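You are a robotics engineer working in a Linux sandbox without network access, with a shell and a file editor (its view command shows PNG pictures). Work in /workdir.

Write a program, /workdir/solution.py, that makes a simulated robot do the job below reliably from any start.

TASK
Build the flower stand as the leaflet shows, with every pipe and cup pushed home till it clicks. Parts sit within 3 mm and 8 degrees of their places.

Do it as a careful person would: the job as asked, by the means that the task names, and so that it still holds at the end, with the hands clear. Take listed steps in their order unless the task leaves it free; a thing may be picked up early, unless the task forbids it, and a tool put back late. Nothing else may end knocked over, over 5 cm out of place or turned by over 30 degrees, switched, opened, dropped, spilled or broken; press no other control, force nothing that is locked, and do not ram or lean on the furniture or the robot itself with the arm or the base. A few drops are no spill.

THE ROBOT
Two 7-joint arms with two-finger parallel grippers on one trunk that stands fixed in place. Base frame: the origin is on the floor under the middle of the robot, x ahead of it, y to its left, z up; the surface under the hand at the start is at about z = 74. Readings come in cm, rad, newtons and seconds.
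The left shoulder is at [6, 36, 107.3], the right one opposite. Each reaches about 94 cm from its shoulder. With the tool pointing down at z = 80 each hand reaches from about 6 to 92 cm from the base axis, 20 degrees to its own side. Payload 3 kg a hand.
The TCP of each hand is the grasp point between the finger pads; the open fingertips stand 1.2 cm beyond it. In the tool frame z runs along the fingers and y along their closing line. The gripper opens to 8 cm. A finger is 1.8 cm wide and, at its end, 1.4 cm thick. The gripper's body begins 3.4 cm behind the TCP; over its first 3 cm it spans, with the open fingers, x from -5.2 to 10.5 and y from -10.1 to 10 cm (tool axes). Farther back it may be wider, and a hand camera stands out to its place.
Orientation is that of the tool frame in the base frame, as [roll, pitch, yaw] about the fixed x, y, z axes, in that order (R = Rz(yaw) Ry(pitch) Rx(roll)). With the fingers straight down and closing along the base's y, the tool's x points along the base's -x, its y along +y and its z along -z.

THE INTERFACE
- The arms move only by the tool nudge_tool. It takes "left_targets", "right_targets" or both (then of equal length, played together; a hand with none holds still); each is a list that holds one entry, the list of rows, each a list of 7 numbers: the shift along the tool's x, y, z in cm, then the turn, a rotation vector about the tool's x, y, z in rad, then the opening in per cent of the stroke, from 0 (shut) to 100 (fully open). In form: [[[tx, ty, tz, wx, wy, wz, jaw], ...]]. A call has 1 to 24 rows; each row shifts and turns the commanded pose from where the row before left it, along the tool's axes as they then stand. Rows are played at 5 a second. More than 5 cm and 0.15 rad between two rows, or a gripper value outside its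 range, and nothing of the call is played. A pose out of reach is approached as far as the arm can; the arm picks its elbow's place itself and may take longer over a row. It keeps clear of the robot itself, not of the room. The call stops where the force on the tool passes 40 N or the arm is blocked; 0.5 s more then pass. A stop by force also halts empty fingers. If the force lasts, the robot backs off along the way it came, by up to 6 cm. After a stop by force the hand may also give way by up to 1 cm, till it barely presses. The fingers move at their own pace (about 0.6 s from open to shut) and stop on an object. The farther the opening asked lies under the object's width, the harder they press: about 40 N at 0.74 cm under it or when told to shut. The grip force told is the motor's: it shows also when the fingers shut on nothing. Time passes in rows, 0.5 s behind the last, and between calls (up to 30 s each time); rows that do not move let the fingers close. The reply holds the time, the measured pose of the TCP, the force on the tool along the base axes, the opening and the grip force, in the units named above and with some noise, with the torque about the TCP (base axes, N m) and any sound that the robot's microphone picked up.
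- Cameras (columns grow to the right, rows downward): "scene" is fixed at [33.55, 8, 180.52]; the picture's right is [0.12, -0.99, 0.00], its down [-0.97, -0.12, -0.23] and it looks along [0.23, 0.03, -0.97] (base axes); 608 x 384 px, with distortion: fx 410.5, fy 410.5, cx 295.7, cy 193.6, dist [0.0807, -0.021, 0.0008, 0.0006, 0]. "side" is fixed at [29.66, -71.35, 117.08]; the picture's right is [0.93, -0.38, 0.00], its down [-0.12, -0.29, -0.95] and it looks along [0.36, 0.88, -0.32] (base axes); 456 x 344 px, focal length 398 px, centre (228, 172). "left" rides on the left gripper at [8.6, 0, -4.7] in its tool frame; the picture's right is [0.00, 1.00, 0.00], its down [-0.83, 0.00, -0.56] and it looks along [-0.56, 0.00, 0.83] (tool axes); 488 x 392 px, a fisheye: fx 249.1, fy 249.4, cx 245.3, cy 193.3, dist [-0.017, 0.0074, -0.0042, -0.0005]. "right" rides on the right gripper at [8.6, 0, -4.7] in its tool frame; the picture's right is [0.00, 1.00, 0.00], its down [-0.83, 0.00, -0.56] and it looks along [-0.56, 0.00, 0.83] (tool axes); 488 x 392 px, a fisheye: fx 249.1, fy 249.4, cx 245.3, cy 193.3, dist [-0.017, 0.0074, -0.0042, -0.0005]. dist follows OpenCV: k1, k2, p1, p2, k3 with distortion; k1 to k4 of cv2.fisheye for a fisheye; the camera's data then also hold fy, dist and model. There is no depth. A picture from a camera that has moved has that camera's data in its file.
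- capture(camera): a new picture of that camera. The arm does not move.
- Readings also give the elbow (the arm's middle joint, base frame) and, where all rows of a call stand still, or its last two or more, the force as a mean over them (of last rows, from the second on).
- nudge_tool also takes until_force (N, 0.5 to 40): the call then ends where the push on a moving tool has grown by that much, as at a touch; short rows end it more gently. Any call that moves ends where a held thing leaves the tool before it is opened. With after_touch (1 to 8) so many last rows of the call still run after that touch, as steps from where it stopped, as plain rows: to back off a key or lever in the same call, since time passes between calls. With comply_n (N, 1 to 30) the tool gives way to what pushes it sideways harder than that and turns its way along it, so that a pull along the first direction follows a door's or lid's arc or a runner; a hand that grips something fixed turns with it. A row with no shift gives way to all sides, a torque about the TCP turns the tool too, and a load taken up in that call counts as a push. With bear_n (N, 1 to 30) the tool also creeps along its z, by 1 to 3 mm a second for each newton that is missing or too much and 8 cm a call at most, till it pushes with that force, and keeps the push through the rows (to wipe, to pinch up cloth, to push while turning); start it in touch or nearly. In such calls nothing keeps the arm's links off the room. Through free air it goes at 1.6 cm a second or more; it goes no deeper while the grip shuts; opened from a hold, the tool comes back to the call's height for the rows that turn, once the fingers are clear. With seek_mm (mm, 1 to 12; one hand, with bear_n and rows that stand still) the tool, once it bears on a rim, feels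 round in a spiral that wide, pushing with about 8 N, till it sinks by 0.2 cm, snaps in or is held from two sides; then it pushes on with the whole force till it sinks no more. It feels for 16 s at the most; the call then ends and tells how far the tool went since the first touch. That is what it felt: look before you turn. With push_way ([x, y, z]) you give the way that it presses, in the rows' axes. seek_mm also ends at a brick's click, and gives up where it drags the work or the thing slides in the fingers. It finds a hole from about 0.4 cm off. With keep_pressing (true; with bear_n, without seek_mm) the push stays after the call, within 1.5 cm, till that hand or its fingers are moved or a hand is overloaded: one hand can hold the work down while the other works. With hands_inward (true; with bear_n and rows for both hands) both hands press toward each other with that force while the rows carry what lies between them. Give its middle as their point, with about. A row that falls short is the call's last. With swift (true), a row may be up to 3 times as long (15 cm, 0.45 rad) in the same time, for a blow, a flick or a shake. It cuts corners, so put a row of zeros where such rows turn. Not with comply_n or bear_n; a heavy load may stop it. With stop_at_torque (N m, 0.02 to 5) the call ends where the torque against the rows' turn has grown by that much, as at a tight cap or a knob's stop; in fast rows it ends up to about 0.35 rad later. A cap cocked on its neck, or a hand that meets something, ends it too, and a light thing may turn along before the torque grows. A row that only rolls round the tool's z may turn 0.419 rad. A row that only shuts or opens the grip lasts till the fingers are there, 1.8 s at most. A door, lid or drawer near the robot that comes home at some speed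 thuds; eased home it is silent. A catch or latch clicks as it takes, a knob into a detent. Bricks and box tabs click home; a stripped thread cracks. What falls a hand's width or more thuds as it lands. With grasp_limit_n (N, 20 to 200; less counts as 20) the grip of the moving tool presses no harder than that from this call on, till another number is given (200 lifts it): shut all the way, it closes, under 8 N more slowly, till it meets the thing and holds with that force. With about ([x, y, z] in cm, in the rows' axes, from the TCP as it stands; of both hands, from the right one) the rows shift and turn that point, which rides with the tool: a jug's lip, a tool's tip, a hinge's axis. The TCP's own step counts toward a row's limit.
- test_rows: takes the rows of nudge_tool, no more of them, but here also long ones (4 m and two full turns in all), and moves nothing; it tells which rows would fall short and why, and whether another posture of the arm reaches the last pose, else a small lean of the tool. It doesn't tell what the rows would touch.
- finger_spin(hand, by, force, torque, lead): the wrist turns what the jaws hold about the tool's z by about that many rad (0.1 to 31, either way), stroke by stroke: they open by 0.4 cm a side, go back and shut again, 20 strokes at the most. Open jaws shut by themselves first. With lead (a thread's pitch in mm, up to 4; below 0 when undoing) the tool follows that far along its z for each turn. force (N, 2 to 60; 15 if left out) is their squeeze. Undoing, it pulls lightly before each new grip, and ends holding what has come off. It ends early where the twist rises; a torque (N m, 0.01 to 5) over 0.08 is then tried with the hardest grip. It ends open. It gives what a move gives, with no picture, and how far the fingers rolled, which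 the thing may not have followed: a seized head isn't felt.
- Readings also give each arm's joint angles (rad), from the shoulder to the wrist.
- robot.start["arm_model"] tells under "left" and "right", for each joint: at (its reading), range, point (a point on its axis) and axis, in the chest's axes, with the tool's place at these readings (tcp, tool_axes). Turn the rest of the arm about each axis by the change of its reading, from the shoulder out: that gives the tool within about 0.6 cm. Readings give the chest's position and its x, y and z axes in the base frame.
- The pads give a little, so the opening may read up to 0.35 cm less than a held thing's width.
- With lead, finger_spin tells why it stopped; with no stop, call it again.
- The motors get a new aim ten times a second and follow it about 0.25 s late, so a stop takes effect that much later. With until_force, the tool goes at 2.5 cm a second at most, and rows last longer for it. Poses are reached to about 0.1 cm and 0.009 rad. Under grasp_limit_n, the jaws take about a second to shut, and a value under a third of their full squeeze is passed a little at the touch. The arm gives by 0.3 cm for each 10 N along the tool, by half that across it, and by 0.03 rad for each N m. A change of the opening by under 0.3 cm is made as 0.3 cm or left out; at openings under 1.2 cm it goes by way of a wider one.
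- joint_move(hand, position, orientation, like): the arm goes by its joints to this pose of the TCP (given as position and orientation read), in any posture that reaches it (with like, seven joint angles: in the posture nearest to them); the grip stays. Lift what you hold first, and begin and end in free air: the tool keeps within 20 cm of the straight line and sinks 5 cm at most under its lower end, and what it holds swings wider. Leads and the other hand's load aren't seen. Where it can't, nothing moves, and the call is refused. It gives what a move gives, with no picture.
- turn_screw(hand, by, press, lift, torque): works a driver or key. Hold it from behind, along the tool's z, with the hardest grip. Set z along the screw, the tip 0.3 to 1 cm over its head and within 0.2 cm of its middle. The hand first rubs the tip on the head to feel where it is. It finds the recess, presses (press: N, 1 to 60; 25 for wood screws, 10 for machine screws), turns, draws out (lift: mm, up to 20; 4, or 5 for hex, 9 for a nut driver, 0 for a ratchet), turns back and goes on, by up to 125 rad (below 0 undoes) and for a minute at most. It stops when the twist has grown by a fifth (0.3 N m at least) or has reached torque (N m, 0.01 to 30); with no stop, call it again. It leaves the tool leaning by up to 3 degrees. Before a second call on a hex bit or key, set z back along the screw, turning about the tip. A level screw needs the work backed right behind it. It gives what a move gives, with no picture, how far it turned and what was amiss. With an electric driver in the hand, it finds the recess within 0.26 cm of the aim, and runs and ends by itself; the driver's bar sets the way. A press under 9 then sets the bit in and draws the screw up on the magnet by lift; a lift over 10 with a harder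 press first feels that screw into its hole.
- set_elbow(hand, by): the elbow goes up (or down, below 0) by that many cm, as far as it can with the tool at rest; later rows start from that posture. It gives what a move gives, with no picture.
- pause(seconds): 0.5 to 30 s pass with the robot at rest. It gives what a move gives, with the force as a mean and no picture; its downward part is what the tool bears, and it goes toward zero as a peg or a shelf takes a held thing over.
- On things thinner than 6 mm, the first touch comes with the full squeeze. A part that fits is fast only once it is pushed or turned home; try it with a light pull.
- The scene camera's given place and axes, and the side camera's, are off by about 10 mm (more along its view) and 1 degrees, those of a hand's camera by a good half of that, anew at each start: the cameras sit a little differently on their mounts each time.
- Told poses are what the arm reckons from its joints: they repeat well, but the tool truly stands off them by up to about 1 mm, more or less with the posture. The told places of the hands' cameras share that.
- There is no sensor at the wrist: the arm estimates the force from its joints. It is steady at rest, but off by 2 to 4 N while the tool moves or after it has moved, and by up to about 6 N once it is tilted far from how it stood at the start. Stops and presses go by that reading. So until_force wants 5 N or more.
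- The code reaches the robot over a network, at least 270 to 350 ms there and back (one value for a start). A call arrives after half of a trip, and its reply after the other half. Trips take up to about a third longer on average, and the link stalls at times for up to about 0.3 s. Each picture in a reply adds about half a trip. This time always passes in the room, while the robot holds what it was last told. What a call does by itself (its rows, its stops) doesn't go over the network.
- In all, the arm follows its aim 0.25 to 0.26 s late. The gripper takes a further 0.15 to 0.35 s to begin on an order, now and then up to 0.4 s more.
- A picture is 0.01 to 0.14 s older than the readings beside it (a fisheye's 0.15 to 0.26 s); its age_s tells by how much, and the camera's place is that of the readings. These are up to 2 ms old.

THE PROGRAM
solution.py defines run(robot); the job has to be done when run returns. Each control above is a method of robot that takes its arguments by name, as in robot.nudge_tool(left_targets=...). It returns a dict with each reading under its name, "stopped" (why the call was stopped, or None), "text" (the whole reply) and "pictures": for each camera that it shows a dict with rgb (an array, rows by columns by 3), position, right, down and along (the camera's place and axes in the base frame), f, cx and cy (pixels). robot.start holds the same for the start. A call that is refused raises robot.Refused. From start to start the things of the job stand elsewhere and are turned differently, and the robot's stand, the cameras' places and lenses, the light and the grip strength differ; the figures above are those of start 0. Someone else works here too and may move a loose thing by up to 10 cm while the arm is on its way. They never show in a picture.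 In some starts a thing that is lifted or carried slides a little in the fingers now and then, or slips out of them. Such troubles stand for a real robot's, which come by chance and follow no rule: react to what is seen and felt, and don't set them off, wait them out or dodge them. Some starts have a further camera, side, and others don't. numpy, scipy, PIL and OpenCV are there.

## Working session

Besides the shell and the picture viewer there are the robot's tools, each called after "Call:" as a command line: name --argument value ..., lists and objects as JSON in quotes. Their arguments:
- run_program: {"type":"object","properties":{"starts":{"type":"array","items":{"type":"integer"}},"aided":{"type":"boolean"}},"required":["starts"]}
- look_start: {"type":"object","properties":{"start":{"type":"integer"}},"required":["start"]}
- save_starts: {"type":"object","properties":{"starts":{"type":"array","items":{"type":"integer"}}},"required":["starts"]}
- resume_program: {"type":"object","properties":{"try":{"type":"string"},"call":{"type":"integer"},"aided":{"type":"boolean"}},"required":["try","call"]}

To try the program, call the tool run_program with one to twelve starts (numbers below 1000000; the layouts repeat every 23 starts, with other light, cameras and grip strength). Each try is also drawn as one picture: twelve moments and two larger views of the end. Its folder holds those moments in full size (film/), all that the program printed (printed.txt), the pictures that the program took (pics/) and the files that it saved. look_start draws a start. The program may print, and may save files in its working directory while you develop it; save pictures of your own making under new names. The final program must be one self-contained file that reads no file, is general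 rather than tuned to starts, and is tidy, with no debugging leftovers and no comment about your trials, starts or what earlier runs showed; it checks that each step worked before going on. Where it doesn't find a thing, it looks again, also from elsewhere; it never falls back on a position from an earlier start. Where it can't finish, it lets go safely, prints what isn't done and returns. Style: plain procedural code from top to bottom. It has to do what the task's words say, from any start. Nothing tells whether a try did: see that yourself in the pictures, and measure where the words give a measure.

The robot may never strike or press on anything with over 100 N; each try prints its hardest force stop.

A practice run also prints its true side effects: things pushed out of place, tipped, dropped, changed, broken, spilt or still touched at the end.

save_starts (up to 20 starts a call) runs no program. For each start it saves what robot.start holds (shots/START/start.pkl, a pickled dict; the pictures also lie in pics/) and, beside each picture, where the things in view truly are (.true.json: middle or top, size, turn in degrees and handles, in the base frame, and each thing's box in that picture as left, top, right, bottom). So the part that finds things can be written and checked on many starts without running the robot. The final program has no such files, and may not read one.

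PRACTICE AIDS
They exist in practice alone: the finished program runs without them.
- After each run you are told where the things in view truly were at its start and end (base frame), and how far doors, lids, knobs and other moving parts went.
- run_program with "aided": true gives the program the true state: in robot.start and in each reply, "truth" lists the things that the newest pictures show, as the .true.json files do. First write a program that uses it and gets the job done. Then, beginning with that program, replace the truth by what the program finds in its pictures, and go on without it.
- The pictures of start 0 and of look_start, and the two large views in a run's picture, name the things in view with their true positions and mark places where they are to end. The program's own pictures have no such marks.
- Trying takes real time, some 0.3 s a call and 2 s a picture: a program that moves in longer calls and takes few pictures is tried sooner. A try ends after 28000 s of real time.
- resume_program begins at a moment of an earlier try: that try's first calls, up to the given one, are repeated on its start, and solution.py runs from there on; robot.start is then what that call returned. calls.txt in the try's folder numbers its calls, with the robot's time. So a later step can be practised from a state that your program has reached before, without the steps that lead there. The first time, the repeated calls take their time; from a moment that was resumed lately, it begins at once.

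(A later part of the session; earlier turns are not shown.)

Call:
run_program --starts '[184,190,191,192,194,197,198,199,203,205,188,196]' --aided true

```text
start 184: the program ran to its end; ended at 1433 s after 725 calls; force stops 0; side effects: none; picture: runs/015_start184/film.png
truly, at the start (base frame, cm): five-way pipe hub middle [65.7, 13.4, 77.7], turned -105.0 degrees; iron ring weight middle [79.3, 11.6, 75.9], turned -102.0 degrees; stand leg middle [54.0, 36.6, 76.6], turned 0.0 degrees; stand leg middle [60.2, 36.6, 76.6], turned 0.0 degrees; stand leg middle [66.4, 36.6, 76.6], turned 0.0 degrees; stand leg middle [72.6, 36.6, 76.6], turned 0.0 degrees; grey upright pipe middle [67.7, 4.2, 76.1], turned 49.0 degrees; pipe fork middle [81.8, -17.9, 78.9], turned -168.0 degrees; long thick riser middle [57.4, 5.4, 76.1], turned -22.0 degrees; short thin riser middle [50.1, -4.0, 75.9], turned -127.0 degrees; wide flower cup middle [55.0, 18.6, 77.5], turned 46.0 degrees; narrow flower cup middle [67.6, -4.0, 76.4], turned 174.0 degrees; drilled wooden block middle [66.0, -17.0, 75.7], turned -90.0 degrees; notched wooden rest middle [63.3, 33.2, 75.6], turned -90.0 degrees; pipe work board middle [66.0, 10.0, 74.4], turned -90.0 degrees
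truly, at the end (base frame, cm): five-way pipe hub middle [66.3, 9.9, 77.7], turned -178.0 degrees; iron ring weight middle [66.3, 9.9, 79.1], turned -118.0 degrees; stand leg middle [66.6, 2.2, 76.6], turned -178.0 degrees; stand leg middle [74.0, 10.2, 76.6], turned -88.0 degrees; stand leg middle [58.6, 9.6, 76.6], turned 92.0 degrees; stand leg middle [66.0, 17.7, 76.6], turned 2.0 degrees; grey upright pipe middle [66.3, 9.9, 83.4], turned -51.0 degrees; pipe fork middle [66.4, 9.9, 90.3], turned -178.0 degrees; long thick riser middle [71.8, 10.2, 97.4], turned 50.0 degrees; short thin riser middle [60.8, 9.7, 95.8], turned -153.0 degrees; wide flower cup middle [71.8, 10.2, 103.1], turned -95.0 degrees; narrow flower cup middle [60.9, -11.3, 78.0], turned 115.0 degrees; notched wooden rest middle [63.3, 33.2, 75.6], turned -90.0 degrees
933 Setback: the narrow cup met something on its way in.
1029 Setback: the right arm fell short.
1126 Setback: the right arm fell short.
1221 Setback: the right arm fell short.
1316 Setback: the right arm fell short.
1409 Setback: the right arm fell short.
1433 Not done: narrow cup.
real 2740 cpu 229

start 190: the program ran to its end; ended at 1616 s after 781 calls; force stops 2, the hardest at 50 N; side effects: none; picture: runs/015_start190/film.png
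truly, at the start (base frame, cm): five-way pipe hub middle [54.6, 15.2, 77.7], turned -79.0 degrees; iron ring weight middle [79.5, 25.0, 75.9], turned 90.0 degrees; stand leg middle [54.0, 26.6, 76.6], turned 0.0 degrees; stand leg middle [60.2, 26.6, 76.6], turned 0.0 degrees; stand leg middle [66.4, 26.6, 76.6], turned 0.0 degrees; stand leg middle [72.6, 26.6, 76.6], turned 0.0 degrees; grey upright pipe middle [48.1, -3.7, 75.8], turned -124.0 degrees; pipe fork middle [83.1, -30.9, 76.3], turned -93.0 degrees; long thick riser middle [51.5, -23.7, 76.1], turned -17.0 degrees; short thin riser middle [62.9, -39.7, 75.0], turned -103.0 degrees; wide flower cup middle [67.3, 2.7, 77.5], turned 117.0 degrees; narrow flower cup middle [67.7, -15.2, 76.4], turned -126.0 degrees; notched wooden rest middle [63.3, 23.2, 75.6], turned -90.0 degrees; drilled wooden block middle [66.0, -27.0, 75.7], turned -90.0 degrees; pipe work board middle [66.0, 0.0, 74.4], turned -90.0 degrees
truly, at the end (base frame, cm): five-way pipe hub middle [69.9, 4.3, 77.7], turned 151.0 degrees; iron ring weight middle [70.0, 4.3, 79.1], turned 60.0 degrees; stand leg middle [76.7, 0.6, 76.6], turned -117.0 degrees; stand leg middle [66.3, -2.5, 76.6], turned 152.0 degrees; stand leg middle [63.2, 8.0, 76.6], turned 61.0 degrees; stand leg middle [73.6, 11.1, 76.6], turned -28.0 degrees; grey upright pipe middle [70.0, 4.3, 83.4], turned -174.0 degrees; pipe fork middle [70.0, 4.3, 90.3], turned 151.0 degrees; long thick riser middle [74.8, 1.6, 97.4], turned -131.0 degrees; short thin riser middle [65.2, 7.0, 95.8], turned -129.0 degrees; wide flower cup middle [74.8, 1.6, 103.1], turned -177.0 degrees; narrow flower cup middle [67.3, -14.5, 76.4], turned -124.0 degrees
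451 Setback: the wide cup is not where it was.
681 Pushing the long riser into the open.
964 Setback: the right arm fell short.
1077 Setback: the right arm fell short.
1337 Setback: the narrow cup does not go in.
1462 Setback: the right arm stopped in row 23 (right hand): the force on the tool passed its limit at 41 N (the readings are from after the stop); the commanded pose is now the measured one.
1582 Setback: the left arm stopped in row 20 (left hand): the force on the tool passed its limit at 50 N (the readings are from after the stop); the commanded pose is now the measured one.
1615 Not done: narrow cup.
real 3119 cpu 243

start 191: the program ran to its end; ended at 884 s after 415 calls; force stops 1, the hardest at 41 N; side effects: none; picture: runs/015_start191/film.png
truly, at the start (base frame, cm): five-way pipe hub middle [55.3, -8.0, 77.7], turned -90.0 degrees; iron ring weight middle [71.9, 8.6, 75.9], turned 83.0 degrees; stand leg middle [49.0, 26.6, 76.6], turned 0.0 degrees; stand leg middle [55.2, 26.6, 76.6], turned 0.0 degrees; stand leg middle [61.4, 26.6, 76.6], turned 0.0 degrees; stand leg middle [67.6, 26.6, 76.6], turned 0.0 degrees; grey upright pipe middle [62.5, -7.2, 76.1], turned -13.0 degrees; pipe fork middle [79.4, -29.7, 75.8], turned -84.0 degrees; long thick riser middle [47.4, -38.4, 75.8], turned -15.0 degrees; short thin riser middle [47.5, -3.0, 75.9], turned -124.0 degrees; wide flower cup middle [61.9, -43.4, 76.6], turned 102.0 degrees; narrow flower cup middle [45.6, -15.5, 76.4], turned -17.0 degrees; notched wooden rest middle [58.3, 23.2, 75.6], turned -90.0 degrees; drilled wooden block middle [61.0, -27.0, 75.7], turned -90.0 degrees; pipe work board middle [61.0, 0.0, 74.4], turned -90.0 degrees; flower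 stand leaflet middle [92.4, 6.5, 87.3], turned -82.0 degrees
truly, at the end (base frame, cm): five-way pipe hub middle [63.2, 1.7, 77.7], turned -180.0 degrees; iron ring weight middle [63.2, 1.7, 79.1], turned 61.0 degrees; stand leg middle [70.9, 1.7, 76.6], turned -90.0 degrees; stand leg middle [63.2, -6.0, 76.6], turned -180.0 degrees; stand leg middle [55.5, 1.6, 76.6], turned 90.0 degrees; stand leg middle [63.1, 9.4, 76.6], turned 1.0 degrees; grey upright pipe middle [63.2, 1.7, 83.4], turned -32.0 degrees; pipe fork middle [63.3, 1.7, 90.3], turned -180.0 degrees; long thick riser middle [68.7, 1.7, 97.4], turned -87.0 degrees; short thin riser middle [57.7, 1.6, 95.8], turned -159.0 degrees; wide flower cup middle [61.2, -41.0, 75.9], turned 175.0 degrees; narrow flower cup middle [45.6, -15.5, 76.4], turned -17.0 degrees; pipe work board middle [61.0, 0.0, 74.4], turned -90.0 degrees; notched wooden rest middle [58.3, 23.2, 75.6], turned -90.0 degrees; flower stand leaflet middle [92.4, 6.5, 87.3], turned -82.0 degrees; red lead middle [71.7, -54.5, 74.3]
820 Setback: the right arm stopped in row 17 (right hand): the force on the tool passed its limit at 41 N (the readings are from after the stop); the commanded pose is now the measured one.
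n.py", line 1443, in find_things
    worth = locate(body_of(name), views, space, [0.9] if name == "block" else (0.2, 0.9, 2.5), hunches)
  File "solution.py", line 764, in locate
    search(rest, period, tries / len(rests))
    ~~~~~~^^^^^^^^^^^^^^^^^^^^^^^^^^^^^^^^^^
  File "solution.py", line 754, in search
    for _, pose in guesses(names, inner, rest, period, space, floors)[:150]:
                   ~~~~~~~^^^^^^^^^^^^^^^^^^^^^^^^^^^^^^^^^^^^^^^^^^^
  File "solution.py", line 636, in guesses
    cv2.scaleAdd(layers[max(z, 0), channel, max(x, 0):, max(y, 0):][:into.shape[0], :into.shape[1]], weight, into, into)
    ~~~~~~~~~~~~^^^^^^^^^^^^^^^^^^^^^^^^^^^^^^^^^^^^^^^^^^^^^^^^^^^^^^^^^^^^^^^^^^^^^^^^^^^^^^^^^^^^^^^^^^^^^^^^^^^^^^^^
cv2.error: OpenCV(4.12.0) /io/opencv/modules/core/src/matmul.dispatch.cpp:657: error: (-215:Assertion failed) src1.size == src2.size in function 'scaleAdd'


real 1920 cpu 166

start 192: the program ran to its end; ended at 1352 s after 672 calls; force stops 0; side effects: none; picture: runs/015_start192/film.png
truly, at the start (base frame, cm): five-way pipe hub middle [62.2, 7.8, 77.7], turned 15.0 degrees; iron ring weight middle [76.3, 16.9, 75.9], turned -149.0 degrees; stand leg middle [54.0, 31.6, 76.6], turned 0.0 degrees; stand leg middle [60.2, 31.6, 76.6], turned 0.0 degrees; stand leg middle [66.4, 31.6, 76.6], turned 0.0 degrees; stand leg middle [72.6, 31.6, 76.6], turned 0.0 degrees; grey upright pipe middle [70.9, -37.9, 75.2], turned -94.0 degrees; pipe fork middle [76.8, 0.1, 76.3], turned -43.0 degrees; long thick riser middle [53.8, -35.5, 75.7], turned 9.0 degrees; short thin riser middle [55.8, -8.0, 75.9], turned 135.0 degrees; wide flower cup middle [52.0, 6.9, 77.5], turned 84.0 degrees; narrow flower cup middle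 [59.8, -37.7, 75.5], turned 93.0 degrees; notched wooden rest middle [63.3, 28.2, 75.6], turned -90.0 degrees; pipe work board middle [66.0, 5.0, 74.4], turned -90.0 degrees; drilled wooden block middle [66.0, -22.0, 75.7], turned -90.0 degrees
truly, at the end (base frame, cm): five-way pipe hub middle [68.1, 6.0, 77.7], turned -91.0 degrees; iron ring weight middle [68.1, 6.1, 79.1], turned -18.0 degrees; stand leg middle [67.9, -1.7, 76.6], turned 179.0 degrees; stand leg middle [75.8, 5.9, 76.6], turned -91.0 degrees; stand leg middle [60.4, 6.2, 76.6], turned 89.0 degrees; stand leg middle [68.2, 13.8, 76.6], turned -1.0 degrees; grey upright pipe middle [68.1, 6.0, 83.4], turned 149.0 degrees; pipe fork middle [68.2, 6.0, 90.3], turned 179.0 degrees; long thick riser middle [73.6, 5.9, 97.4], turned -92.0 degrees; short thin riser middle [62.6, 6.2, 95.8], turned 109.0 degrees; wide flower cup middle [73.6, 5.9, 103.1], turned 72.0 degrees; narrow flower cup middle [70.6, -15.1, 78.0], turned 123.0 degrees
207 Setback: the left arm stopped in row 21 (left hand): the held thing left the tool; the commanded pose is now the measured one.
938 Setback: the narrow cup met something on its way in.
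1044 Setback: the narrow cup met something on its way in.
1146 Setback: the right arm fell short.
1244 Setback: the right arm fell short.
1342 Setback: the right arm stopped in row 10 (right hand): the held thing left the tool; the commanded pose is now the measured one.
1352 Not done: narrow cup.
real 2560 cpu 209

start 194: the program ran to its end; ended at 1175 s after 582 calls; force stops 2, the hardest at 47 N; side effects: none; picture: runs/015_start194/film.png
truly, at the start (base frame, cm): five-way pipe hub middle [46.6, 23.7, 77.7], turned 92.0 degrees; iron ring weight middle [74.1, 9.7, 75.9], turned 157.0 degrees; stand leg middle [49.0, 36.6, 76.6], turned 0.0 degrees; stand leg middle [55.2, 36.6, 76.6], turned 0.0 degrees; stand leg middle [61.4, 36.6, 76.6], turned 0.0 degrees; stand leg middle [67.6, 36.6, 76.6], turned 0.0 degrees; grey upright pipe middle [61.3, 16.8, 76.1], turned -33.0 degrees; pipe fork middle [79.1, -17.6, 75.9], turned -99.0 degrees; long thick riser middle [52.6, -2.5, 76.1], turned -78.0 degrees; short thin riser middle [41.3, -22.6, 75.5], turned 129.0 degrees; wide flower cup middle [61.5, -2.6, 77.5], turned 8.0 degrees; narrow flower cup middle [66.9, -32.1, 75.5], turned 146.0 degrees; drilled wooden block middle [61.0, -17.0, 75.7], turned -90.0 degrees; pipe work board middle [61.0, 10.0, 74.4], turned -90.0 degrees; notched wooden rest middle [58.3, 33.2, 75.6], turned -90.0 degrees
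truly, at the end (base frame, cm): five-way pipe hub middle [59.1, 0.0, 78.5], turned -2.0 degrees; iron ring weight middle [59.2, 0.0, 79.9], turned -155.0 degrees; stand leg middle [66.7, -0.4, 76.9], turned -61.0 degrees; stand leg middle [58.8, -7.8, 77.9], turned 152.0 degrees; stand leg middle [51.3, 0.2, 77.9], turned 71.0 degrees; stand leg middle [59.3, 7.6, 76.9], turned 11.0 degrees; grey upright pipe middle [59.5, 0.3, 84.2], turned -48.0 degrees; pipe fork middle [60.0, 0.8, 91.0], turned 178.0 degrees; long thick riser middle [65.9, 1.0, 97.7], turned -93.0 degrees; short thin riser middle [54.8, 1.3, 96.9], turned 178.0 degrees; wide flower cup middle [66.3, 1.4, 103.4], turned 7.0 degrees; narrow flower cup middle [66.9, -32.1, 75.5], turned 146.0 degrees; notched wooden rest middle [58.4, 33.2, 75.6], turned -90.0 degrees; white lead middle [71.7, -59.5, 74.3]; red lead middle [71.7, -44.5, 74.3]
890 Setback: the left arm stopped in row 21 (left hand): the force on the tool passed its limit at 47 N (the readings are from after the stop); the commanded pose is now the measured one.
896 Setback: the left arm stopped in row 7 (left hand): the force on the tool passed its limit at 47 N (the readings are from after the stop); the commanded pose is now the measured one.
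949 I do not see the narrow cup.
977 Setback: the wide cup is not where it was.
1021 I do not see the wide cup.
1021 I do not see the narrow cup.
1021 Setback: the wide cup is not in sight.
1086 I do not see the wide cup.
1086 I do not see the narrow cup.
1086 Setback: the wide cup is not in sight.
1153 I do not see the wide cup.
1153 I do not see the narrow cup.
1153 Setback: the wide cup is not in sight.
1175 Not done: wide cup, narrow cup.
real 2445 cpu 237

start 197: the program ran to its end; ended at 1572 s after 776 calls; force stops 0; side effects: none; picture: runs/015_start197/film.png
truly, at the start (base frame, cm): five-way pipe hub middle [65.0, 2.2, 77.7], turned 120.0 degrees; iron ring weight middle [78.6, -0.5, 75.9], turned 0.0 degrees; stand leg middle [54.0, 16.6, 76.6], turned 0.0 degrees; stand leg middle [60.2, 16.6, 76.6], turned 0.0 degrees; stand leg middle [66.4, 16.6, 76.6], turned 0.0 degrees; stand leg middle [72.6, 16.6, 76.6], turned 0.0 degrees; grey upright pipe middle [57.1, -7.6, 76.1], turned -3.0 degrees; pipe fork middle [84.2, -34.4, 76.2], turned 36.0 degrees; long thick riser middle [63.2, -17.1, 76.1], turned -34.0 degrees; short thin riser middle [46.7, -28.0, 75.0], turned -170.0 degrees; wide flower cup middle [55.1, -20.3, 77.5], turned -66.0 degrees; narrow flower cup middle [48.1, -35.4, 76.0], turned -88.0 degrees; drilled wooden block middle [66.0, -37.0, 75.7], turned -90.0 degrees; notched wooden rest middle [63.3, 13.2, 75.6], turned -90.0 degrees; pipe work board middle [66.0, -10.0, 74.4], turned -90.0 degrees
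truly, at the end (base frame, cm): five-way pipe hub middle [62.2, -9.1, 77.7], turned 1.0 degrees; iron ring weight middle [62.3, -9.2, 79.1], turned -8.0 degrees; stand leg middle [69.9, -9.1, 76.6], turned -89.0 degrees; stand leg middle [62.3, -16.9, 76.6], turned -179.0 degrees; stand leg middle [62.1, -1.4, 76.6], turned 1.0 degrees; stand leg middle [54.5, -9.2, 76.6], turned 91.0 degrees; grey upright pipe middle [62.2, -9.1, 83.4], turned -29.0 degrees; pipe fork middle [62.1, -9.1, 90.3], turned 0.0 degrees; long thick riser middle [56.7, -9.1, 97.4], turned 25.0 degrees; short thin riser middle [67.7, -9.1, 95.8], turned 28.0 degrees; wide flower cup middle [56.7, -9.1, 103.1], turned -80.0 degrees; narrow flower cup middle [64.2, -32.0, 78.0], turned 39.0 degrees; drilled wooden block middle [66.0, -37.0, 75.7], turned -90.0 degrees
629 Pushing the fork into the open.
991 Setback: the narrow cup has shifted in the fingers.
1151 Setback: the narrow cup met something on its way in.
1252 Setback: the right arm fell short.
1350 Setback: the right arm fell short.
1447 Setback: the right arm fell short.
1549 Setback: the right arm fell short.
1572 Not done: narrow cup.
real 3031 cpu 318

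start 198: the program ran to its end; ended at 1222 s after 640 calls; force stops 0; side effects: none; picture: runs/015_start198/film.png
truly, at the start (base frame, cm): five-way pipe hub middle [57.8, -0.6, 77.7], turned -124.0 degrees; iron ring weight middle [73.3, 7.5, 75.9], turned -165.0 degrees; stand leg middle [49.0, 21.6, 76.6], turned 0.0 degrees; stand leg middle [55.2, 21.6, 76.6], turned 0.0 degrees; stand leg middle [61.4, 21.6, 76.6], turned 0.0 degrees; stand leg middle [67.6, 21.6, 76.6], turned 0.0 degrees; grey upright pipe middle [45.9, 7.8, 76.1], turned -4.0 degrees; pipe fork middle [71.0, -30.9, 78.9], turned -90.0 degrees; long thick riser middle [44.2, -23.2, 75.9], turned 142.0 degrees; short thin riser middle [49.6, -10.3, 75.9], turned -82.0 degrees; wide flower cup middle [68.6, -46.4, 75.9], turned -147.0 degrees; narrow flower cup middle [48.9, -18.1, 76.4], turned 35.0 degrees; drilled wooden block middle [61.0, -32.0, 75.7], turned -90.0 degrees; notched wooden rest middle [58.3, 18.2, 75.6], turned -90.0 degrees; pipe work board middle [61.0, -5.0, 74.4], turned -90.0 degrees
truly, at the end (base frame, cm): five-way pipe hub middle [64.7, -2.5, 77.7], turned 152.0 degrees; iron ring weight middle [64.7, -2.5, 79.1], turned 134.0 degrees; stand leg middle [71.5, -6.2, 76.6], turned -118.0 degrees; stand leg middle [61.1, -9.3, 76.6], turned 152.0 degrees; stand leg middle [57.9, 1.1, 76.6], turned 62.0 degrees; stand leg middle [68.3, 4.3, 76.6], turned -28.0 degrees; grey upright pipe middle [64.7, -2.5, 83.4], turned -31.0 degrees; pipe fork middle [64.6, -2.5, 90.3], turned -29.0 degrees; long thick riser middle [59.8, 0.1, 97.4], turned 56.0 degrees; short thin riser middle [69.5, -5.2, 95.8], turned 50.0 degrees; wide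 flower cup middle [69.9, -45.9, 75.9], turned -133.0 degrees; narrow flower cup middle [48.9, -18.1, 76.4], turned 36.0 degrees; drilled wooden block middle [61.0, -32.0, 75.7], turned -90.0 degrees; red lead middle [71.7, -59.5, 74.3]
717 Setback: the wide cup met something on its way in.
815 Setback: the wide cup met something on its way in.
912 Setback: the right arm fell short.
1007 Setback: the right arm fell short.
1103 Setback: the right arm fell short.
1199 Setback: the right arm fell short.
1222 Not done: wide cup, narrow cup.
real 2529 cpu 209

start 199: the program ran to its end; ended at 1401 s after 685 calls; force stops 0; side effects: none; picture: runs/015_start199/film.png
truly, at the start (base frame, cm): five-way pipe hub middle [65.8, -8.0, 77.7], turned -130.0 degrees; iron ring weight middle [82.1, -3.8, 75.9], turned -146.0 degrees; stand leg middle [59.0, 16.6, 76.6], turned 0.0 degrees; stand leg middle [65.2, 16.6, 76.6], turned 0.0 degrees; stand leg middle [71.4, 16.6, 76.6], turned 0.0 degrees; stand leg middle [77.6, 16.6, 76.6], turned 0.0 degrees; grey upright pipe middle [59.7, -16.6, 76.1], turned 64.0 degrees; pipe fork middle [80.4, -26.2, 78.9], turned 103.0 degrees; long thick riser middle [58.3, -50.6, 75.7], turned -25.0 degrees; short thin riser middle [54.1, -18.5, 75.7], turned -71.0 degrees; wide flower cup middle [79.9, -51.5, 75.9], turned -180.0 degrees; narrow flower cup middle [68.1, -24.3, 76.4], turned 153.0 degrees; drilled wooden block middle [71.0, -37.0, 75.7], turned -90.0 degrees; notched wooden rest middle [68.3, 13.2, 75.6], turned -90.0 degrees; pipe work board middle [71.0, -10.0, 74.4], turned -90.0 degrees
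truly, at the end (base frame, cm): five-way pipe hub middle [66.8, -5.9, 77.7], turned 150.0 degrees; iron ring weight middle [66.8, -5.9, 79.1], turned 51.0 degrees; stand leg middle [73.4, -9.8, 76.6], turned -119.0 degrees; stand leg middle [62.9, -12.6, 76.6], turned 150.0 degrees; stand leg middle [60.1, -2.0, 76.6], turned 60.0 degrees; stand leg middle [70.6, 0.8, 76.6], turned -30.0 degrees; grey upright pipe middle [66.8, -5.9, 83.4], turned 165.0 degrees; pipe fork middle [66.9, -5.9, 90.3], turned 150.0 degrees; long thick riser middle [71.5, -8.6, 97.4], turned 173.0 degrees; short thin riser middle [62.0, -3.1, 95.8], turned 57.0 degrees; wide flower cup middle [71.5, -8.6, 103.1], turned -75.0 degrees; narrow flower cup middle [65.7, -31.5, 78.0], turned 116.0 degrees; drilled wooden block middle [71.0, -37.0, 75.7], turned -90.0 degrees
199 Setback: the right arm stopped in row 7 (right hand): the held thing left the tool; the commanded pose is now the measured one.
295 Setback: the hub is not where it was.
1067 Setback: the narrow cup met something on its way in.
1173 Setback: the right arm fell short.
1277 Setback: the right arm fell short.
1377 Setback: the right arm fell short.
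1401 Not done: narrow cup.
real 2710 cpu 246

start 203: the program ran to its end; ended at 1318 s after 661 calls; force stops 0; side effects: none; picture: runs/015_start203/film.png
truly, at the start (base frame, cm): five-way pipe hub middle [68.0, 2.8, 77.7], turned -4.0 degrees; iron ring weight middle [78.9, -0.2, 75.9], turned -22.0 degrees; stand leg middle [59.0, 31.6, 76.6], turned 0.0 degrees; stand leg middle [65.2, 31.6, 76.6], turned 0.0 degrees; stand leg middle [71.4, 31.6, 76.6], turned 0.0 degrees; stand leg middle [77.6, 31.6, 76.6], turned 0.0 degrees; grey upright pipe middle [54.9, -5.4, 76.1], turned -65.0 degrees; pipe fork middle [87.1, -27.0, 78.9], turned 44.0 degrees; long thick riser middle [65.0, -9.2, 76.1], turned -24.0 degrees; short thin riser middle [69.4, -35.7, 75.0], turned -79.0 degrees; wide flower cup middle [57.2, -24.0, 77.5], turned -59.0 degrees; narrow flower cup middle [55.3, -13.3, 76.4], turned 165.0 degrees; notched wooden rest middle [68.3, 28.2, 75.6], turned -90.0 degrees; drilled wooden block middle [71.0, -22.0, 75.7], turned -90.0 degrees; pipe work board middle [71.0, 5.0, 74.4], turned -90.0 degrees
truly, at the end (base frame, cm): five-way pipe hub middle [71.1, 5.9, 77.7], turned -90.0 degrees; iron ring weight middle [71.2, 5.9, 79.1], turned 39.0 degrees; stand leg middle [78.8, 5.9, 76.6], turned -90.0 degrees; stand leg middle [71.0, -1.8, 76.6], turned 180.0 degrees; stand leg middle [63.4, 5.9, 76.6], turned 90.0 degrees; stand leg middle [71.1, 13.6, 76.6], turned 0.0 degrees; grey upright pipe middle [71.1, 5.9, 83.4], turned -105.0 degrees; pipe fork middle [71.1, 5.8, 90.3], turned 89.0 degrees; long thick riser middle [71.0, 0.4, 97.4], turned -63.0 degrees; short thin riser middle [71.2, 11.4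, 95.8], turned 85.0 degrees; wide flower cup middle [56.9, -23.8, 77.5], turned -61.0 degrees; narrow flower cup middle [55.3, -13.3, 76.4], turned 165.0 degrees
783 Setback: the wide cup lies badly in the fingers.
897 Setback: the right arm fell short.
996 Setback: the right arm fell short.
1100 Setback: the right arm fell short.
1198 Setback: the right arm fell short.
1296 Setback: the right arm fell short.
1317 Not done: wide cup, narrow cup.
real 2613 cpu 235

start 205: the program ran to its end; ended at 931 s after 426 calls; force stops 0; side effects: none; picture: runs/015_start205/film.png
truly, at the start (base frame, cm): five-way pipe hub middle [51.6, 23.3, 77.3], turned 114.0 degrees; iron ring weight middle [85.4, 43.0, 75.9], turned 152.0 degrees; stand leg middle [59.0, 36.6, 76.6], turned 0.0 degrees; stand leg middle [65.2, 36.6, 76.6], turned 0.0 degrees; stand leg middle [71.4, 36.6, 76.6], turned 0.0 degrees; stand leg middle [77.6, 36.6, 76.6], turned 0.0 degrees; grey upright pipe middle [56.1, -13.3, 76.1], turned -14.0 degrees; pipe fork middle [81.5, -2.5, 76.3], turned 163.0 degrees; long thick riser middle [71.7, 11.3, 76.1], turned -1.0 degrees; short thin riser middle [55.9, -23.8, 75.9], turned 128.0 degrees; wide flower cup middle [59.8, 5.6, 77.5], turned 86.0 degrees; narrow flower cup middle [67.2, 6.8, 76.4], turned 57.0 degrees; notched wooden rest middle [68.3, 33.2, 75.6], turned -90.0 degrees; drilled wooden block middle [71.0, -17.0, 75.7], turned -90.0 degrees; pipe work board middle [71.0, 10.0, 74.4], turned -90.0 degrees
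truly, at the end (base frame, cm): five-way pipe hub middle [66.8, 14.4, 77.7], turned 61.0 degrees; iron ring weight middle [66.8, 14.4, 79.1], turned 168.0 degrees; stand leg middle [73.5, 10.6, 76.6], turned -119.0 degrees; stand leg middle [63.0, 7.6, 76.6], turned 151.0 degrees; stand leg middle [60.1, 18.1, 76.6], turned 61.0 degrees; stand leg middle [70.6, 21.1, 76.6], turned -29.0 degrees; grey upright pipe middle [66.8, 14.4, 83.4], turned -160.0 degrees; pipe fork middle [66.7, 14.4, 90.3], turned -30.0 degrees; long thick riser middle [62.0, 17.1, 97.4], turned 49.0 degrees; short thin riser middle [71.6, 11.6, 95.8], turned -93.0 degrees; wide flower cup middle [62.0, 17.1, 103.1], turned -47.0 degrees; narrow flower cup middle [71.6, 11.6, 99.9], turned -172.0 degrees; notched wooden rest middle [68.4, 33.2, 75.6], turned -90.0 degrees
931 The flower stand is built.
real 2054 cpu 173

start 188: the program ran to its end; ended at 1210 s after 607 calls; force stops 2, the hardest at 50 N; side effects: none; picture: runs/015_start188/film.png
truly, at the start (base frame, cm): five-way pipe hub middle [44.8, 3.5, 77.7], turned 3.0 degrees; iron ring weight middle [72.1, 12.0, 75.9], turned -108.0 degrees; stand leg middle [49.0, 31.6, 76.6], turned 0.0 degrees; stand leg middle [55.2, 31.6, 76.6], turned 0.0 degrees; stand leg middle [61.4, 31.6, 76.6], turned 0.0 degrees; stand leg middle [67.6, 31.6, 76.6], turned 0.0 degrees; grey upright pipe middle [58.1, -40.0, 75.2], turned 85.0 degrees; pipe fork middle [68.1, -6.0, 76.3], turned -21.0 degrees; long thick riser middle [47.8, -34.4, 75.8], turned -12.0 degrees; short thin riser middle [64.2, -37.2, 75.0], turned -110.0 degrees; wide flower cup middle [54.5, 4.9, 77.5], turned -123.0 degrees; narrow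 flower cup middle [64.8, 2.2, 76.4], turned -85.0 degrees; drilled wooden block middle [61.0, -22.0, 75.7], turned -90.0 degrees; pipe work board middle [61.0, 5.0, 74.4], turned -90.0 degrees; notched wooden rest middle [58.3, 28.2, 75.6], turned -90.0 degrees; red lead middle [71.7, -49.5, 74.3]
truly, at the end (base frame, cm): five-way pipe hub middle [58.5, -5.1, 78.5], turned -111.0 degrees; iron ring weight middle [58.6, -5.1, 79.9], turned 8.0 degrees; stand leg middle [55.6, -12.3, 77.9], turned 132.0 degrees; stand leg middle [65.6, -7.9, 76.9], turned -64.0 degrees; stand leg middle [51.2, -2.3, 77.9], turned 53.0 degrees; stand leg middle [61.2, 2.1, 76.9], turned -8.0 degrees; grey upright pipe middle [58.9, -4.9, 84.2], turned 62.0 degrees; pipe fork middle [59.6, -4.6, 91.0], turned 158.0 degrees; long thick riser middle [65.2, -6.4, 97.8], turned -168.0 degrees; short thin riser middle [54.9, -2.3, 96.9], turned 73.0 degrees; wide flower cup middle [65.7, -6.1, 103.5], turned -169.0 degrees; narrow flower cup middle [55.2, -2.2, 101.0], turned 108.0 degrees; red lead middle [71.7, -49.5, 74.3]; white lead middle [71.7, -64.5, 74.3]; notched wooden rest middle [58.4, 28.2, 75.6], turned -90.0 degrees
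631 Setback: the fingers missed the ring.
1002 Setback: the right arm stopped in row 22 (right hand): the force on the tool passed its limit at 50 N (the readings are from after the stop); the commanded pose is now the measured one.
1008 Setback: the right arm stopped in row 7 (right hand): the force on the tool passed its limit at 46 N (the readings are from after the stop); the commanded pose is now the measured one.
1054 I do not see the narrow cup.
1054 Setback: the narrow cup is not in sight.
1142 Setback: the fingers met something beside the narrow cup.
1205 Setback: the fingers met something beside the narrow cup.
1210 Not done: narrow cup.
real 2465 cpu 224

start 196: the program ran to its end; ended at 1396 s after 691 calls; force stops 0; side effects: none; picture: runs/015_start196/film.png
truly, at the start (base frame, cm): five-way pipe hub middle [36.3, 9.7, 77.2], turned -81.0 degrees; iron ring weight middle [66.8, -3.9, 75.9], turned 15.0 degrees; stand leg middle [44.0, 31.6, 76.6], turned 0.0 degrees; stand leg middle [50.2, 31.6, 76.6], turned 0.0 degrees; stand leg middle [56.4, 31.6, 76.6], turned 0.0 degrees; stand leg middle [62.6, 31.6, 76.6], turned 0.0 degrees; grey upright pipe middle [53.8, 11.3, 76.1], turned -63.0 degrees; pipe fork middle [66.0, -20.9, 78.9], turned -90.0 degrees; long thick riser middle [39.1, 2.3, 75.9], turned -122.0 degrees; short thin riser middle [51.6, -36.9, 75.0], turned -105.0 degrees; wide flower cup middle [46.8, -10.3, 77.5], turned -75.0 degrees; narrow flower cup middle [53.7, 1.3, 76.4], turned 61.0 degrees; notched wooden rest middle [53.3, 28.2, 75.6], turned -90.0 degrees; drilled wooden block middle [56.0, -22.0, 75.7], turned -90.0 degrees; flower stand leaflet middle [85.6, 2.6, 87.3], turned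 -87.0 degrees; pipe work board middle [56.0, 5.0, 74.4], turned -90.0 degrees
truly, at the end (base frame, cm): five-way pipe hub middle [58.6, 6.0, 77.7], turned 180.0 degrees; iron ring weight middle [58.6, 6.1, 79.1], turned 167.0 degrees; stand leg middle [66.3, 6.0, 76.6], turned -90.0 degrees; stand leg middle [58.6, -1.7, 76.6], turned 180.0 degrees; stand leg middle [50.9, 6.0, 76.6], turned 90.0 degrees; stand leg middle [58.6, 13.8, 76.6], turned 0.0 degrees; grey upright pipe middle [58.6, 6.1, 83.4], turned -44.0 degrees; pipe fork middle [58.6, 6.2, 90.3], turned -90.0 degrees; long thick riser middle [58.6, 11.6, 97.4], turned -51.0 degrees; short thin riser middle [58.6, 0.6, 95.8], turned -29.0 degrees; wide flower cup middle [58.6, 11.6, 103.1], turned -65.0 degrees; narrow flower cup middle [44.0, 26.2, 76.9], turned 32.0 degrees; red lead middle [66.7, -49.5, 74.3]; white lead middle [66.7, -64.5, 74.3]; notched wooden rest middle [53.3, 28.2, 75.6], turned -90.0 degrees
860 Setback: the narrow cup met something on its way in.
961 Setback: the right arm fell short.
1062 Setback: the right arm fell short.
1159 Setback: the right arm stopped in row 7 (right hand): the held thing left the tool; the commanded pose is now the measured one.
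1250 Setback: the right arm fell short.
1361 Setback: the right arm fell short.
1396 Not done: narrow cup.
real 2772 cpu 259
```

```bash
cd /workdir; ls -la tmp/dev_v014 | head -3; diff tmp/dev_v014 tmp/dev_v015 | head -150; grep -v neighbour runs/015_start184/notes.txt | awk '$1>=840 && $1<=1040' | cut -c1-240
```

```text
total 244
drwxr-xr-x 2 agent agent  4096 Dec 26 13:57 .
drwxr-xr-x 4 agent agent  4096 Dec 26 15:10 ..
 842 v78 probe short riser [-0.03 -0.03  0.16] [-1.4 -0.9  3.5] [-2.1 -0.9  3.3]
 842 v78   TEXT nudge_tool heard: snap
 846 v78 push short riser -0.7 1
 849 v78 pick wide cup left 0.41 [51.1  24.89 79.69] 14.76 [ 71.72  10.   105.21] 14.76
 863 v79 confirm wide cup 0.64 [-0.04 -0.02 -0.02]
 868 v80 confirm wide cup 0.65 [0.04 0.03 0.05]
 868 v80 pick correction wide cup [ 0.03 -0.04 -0.01]
 878 v81 hold wide cup 0.7 [-0.05 -0.09  0.01] [ 0.08 -0.19 -0.02]
 878 v81 seat wide cup 0.6 [  0.61 124.  ] [ 71.72  10.1  100.38] [ 0.02  0.19 -0.  ]
 882 v82 hold wide cup 0.7 [0.02 0.02 0.  ] [-0.03 -0.06  0.01]
 882 v82 seat wide cup 0.57 [  0.6 233. ] [ 71.72  10.09 100.36] [-0.01 -0.02 -0.03]
 885 v82 aim wide cup [ 0.03 -0.02  2.04] 0.12
 890 v82 probe wide cup [ 0.05 -0.02  0.22] [-1.9  0.1  5.3] [-3.2  0.   1.4]
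 890 v82   TEXT nudge_tool heard: snap
 894 v82 push wide cup 1.66 1
 898 v82 pick narrow cup right 0.71 [ 61.77 -10.    78.79] 42.69 [ 60.58   9.67 101.84] 26.96
 909 v83 confirm narrow cup 0.82 [ 0.01 -0.01 -0.05]
 914 v84 confirm narrow cup 0.82 [-0.    0.02  0.02]
 914 v84 pick correction narrow cup [ 0.09 -0.04 -0.01]
 925 v85 hold narrow cup 0.87 [ 0.02 -0.01 -0.  ] [ 0.03 -0.28 -0.02]
 925 v85 seat narrow cup 0.48 [ 0.57 90.  ] [60.87  9.71 97.04] [ 0.15  0.04 -0.11]
 930 v86 hold narrow cup 0.66 [-0.01 -0.   -0.  ] [ 0.01 -0.12 -0.01]
 930 v86 seat narrow cup 0.54 [  0.54 166.  ] [61.1   9.71 96.78] [ 0.23  0.   -0.26]
 933 v86 Setback: the narrow cup met something on its way in.
 993 v98 again block 0.77 hub 0.37 narrow cup 0.69
 993 v98 found hub 0 [ 0.  -0.   0.7] 0.17
 993 v98 pick narrow cup right 1.12 [ 62.27 -10.6   78.74] 41.98 [ 60.82   9.68 100.93] 10.55
1011 v99 confirm narrow cup 0.79 [-0.08  0.06 -0.02]
1016 v100 confirm narrow cup 0.74 [0.03 0.02 0.02]
1016 v100 pick correction narrow cup [-0.04  0.07  0.03]
1029 v100 Setback: the right arm fell short.diff: tmp/dev_v014/dev_v015: No such file or directory
```

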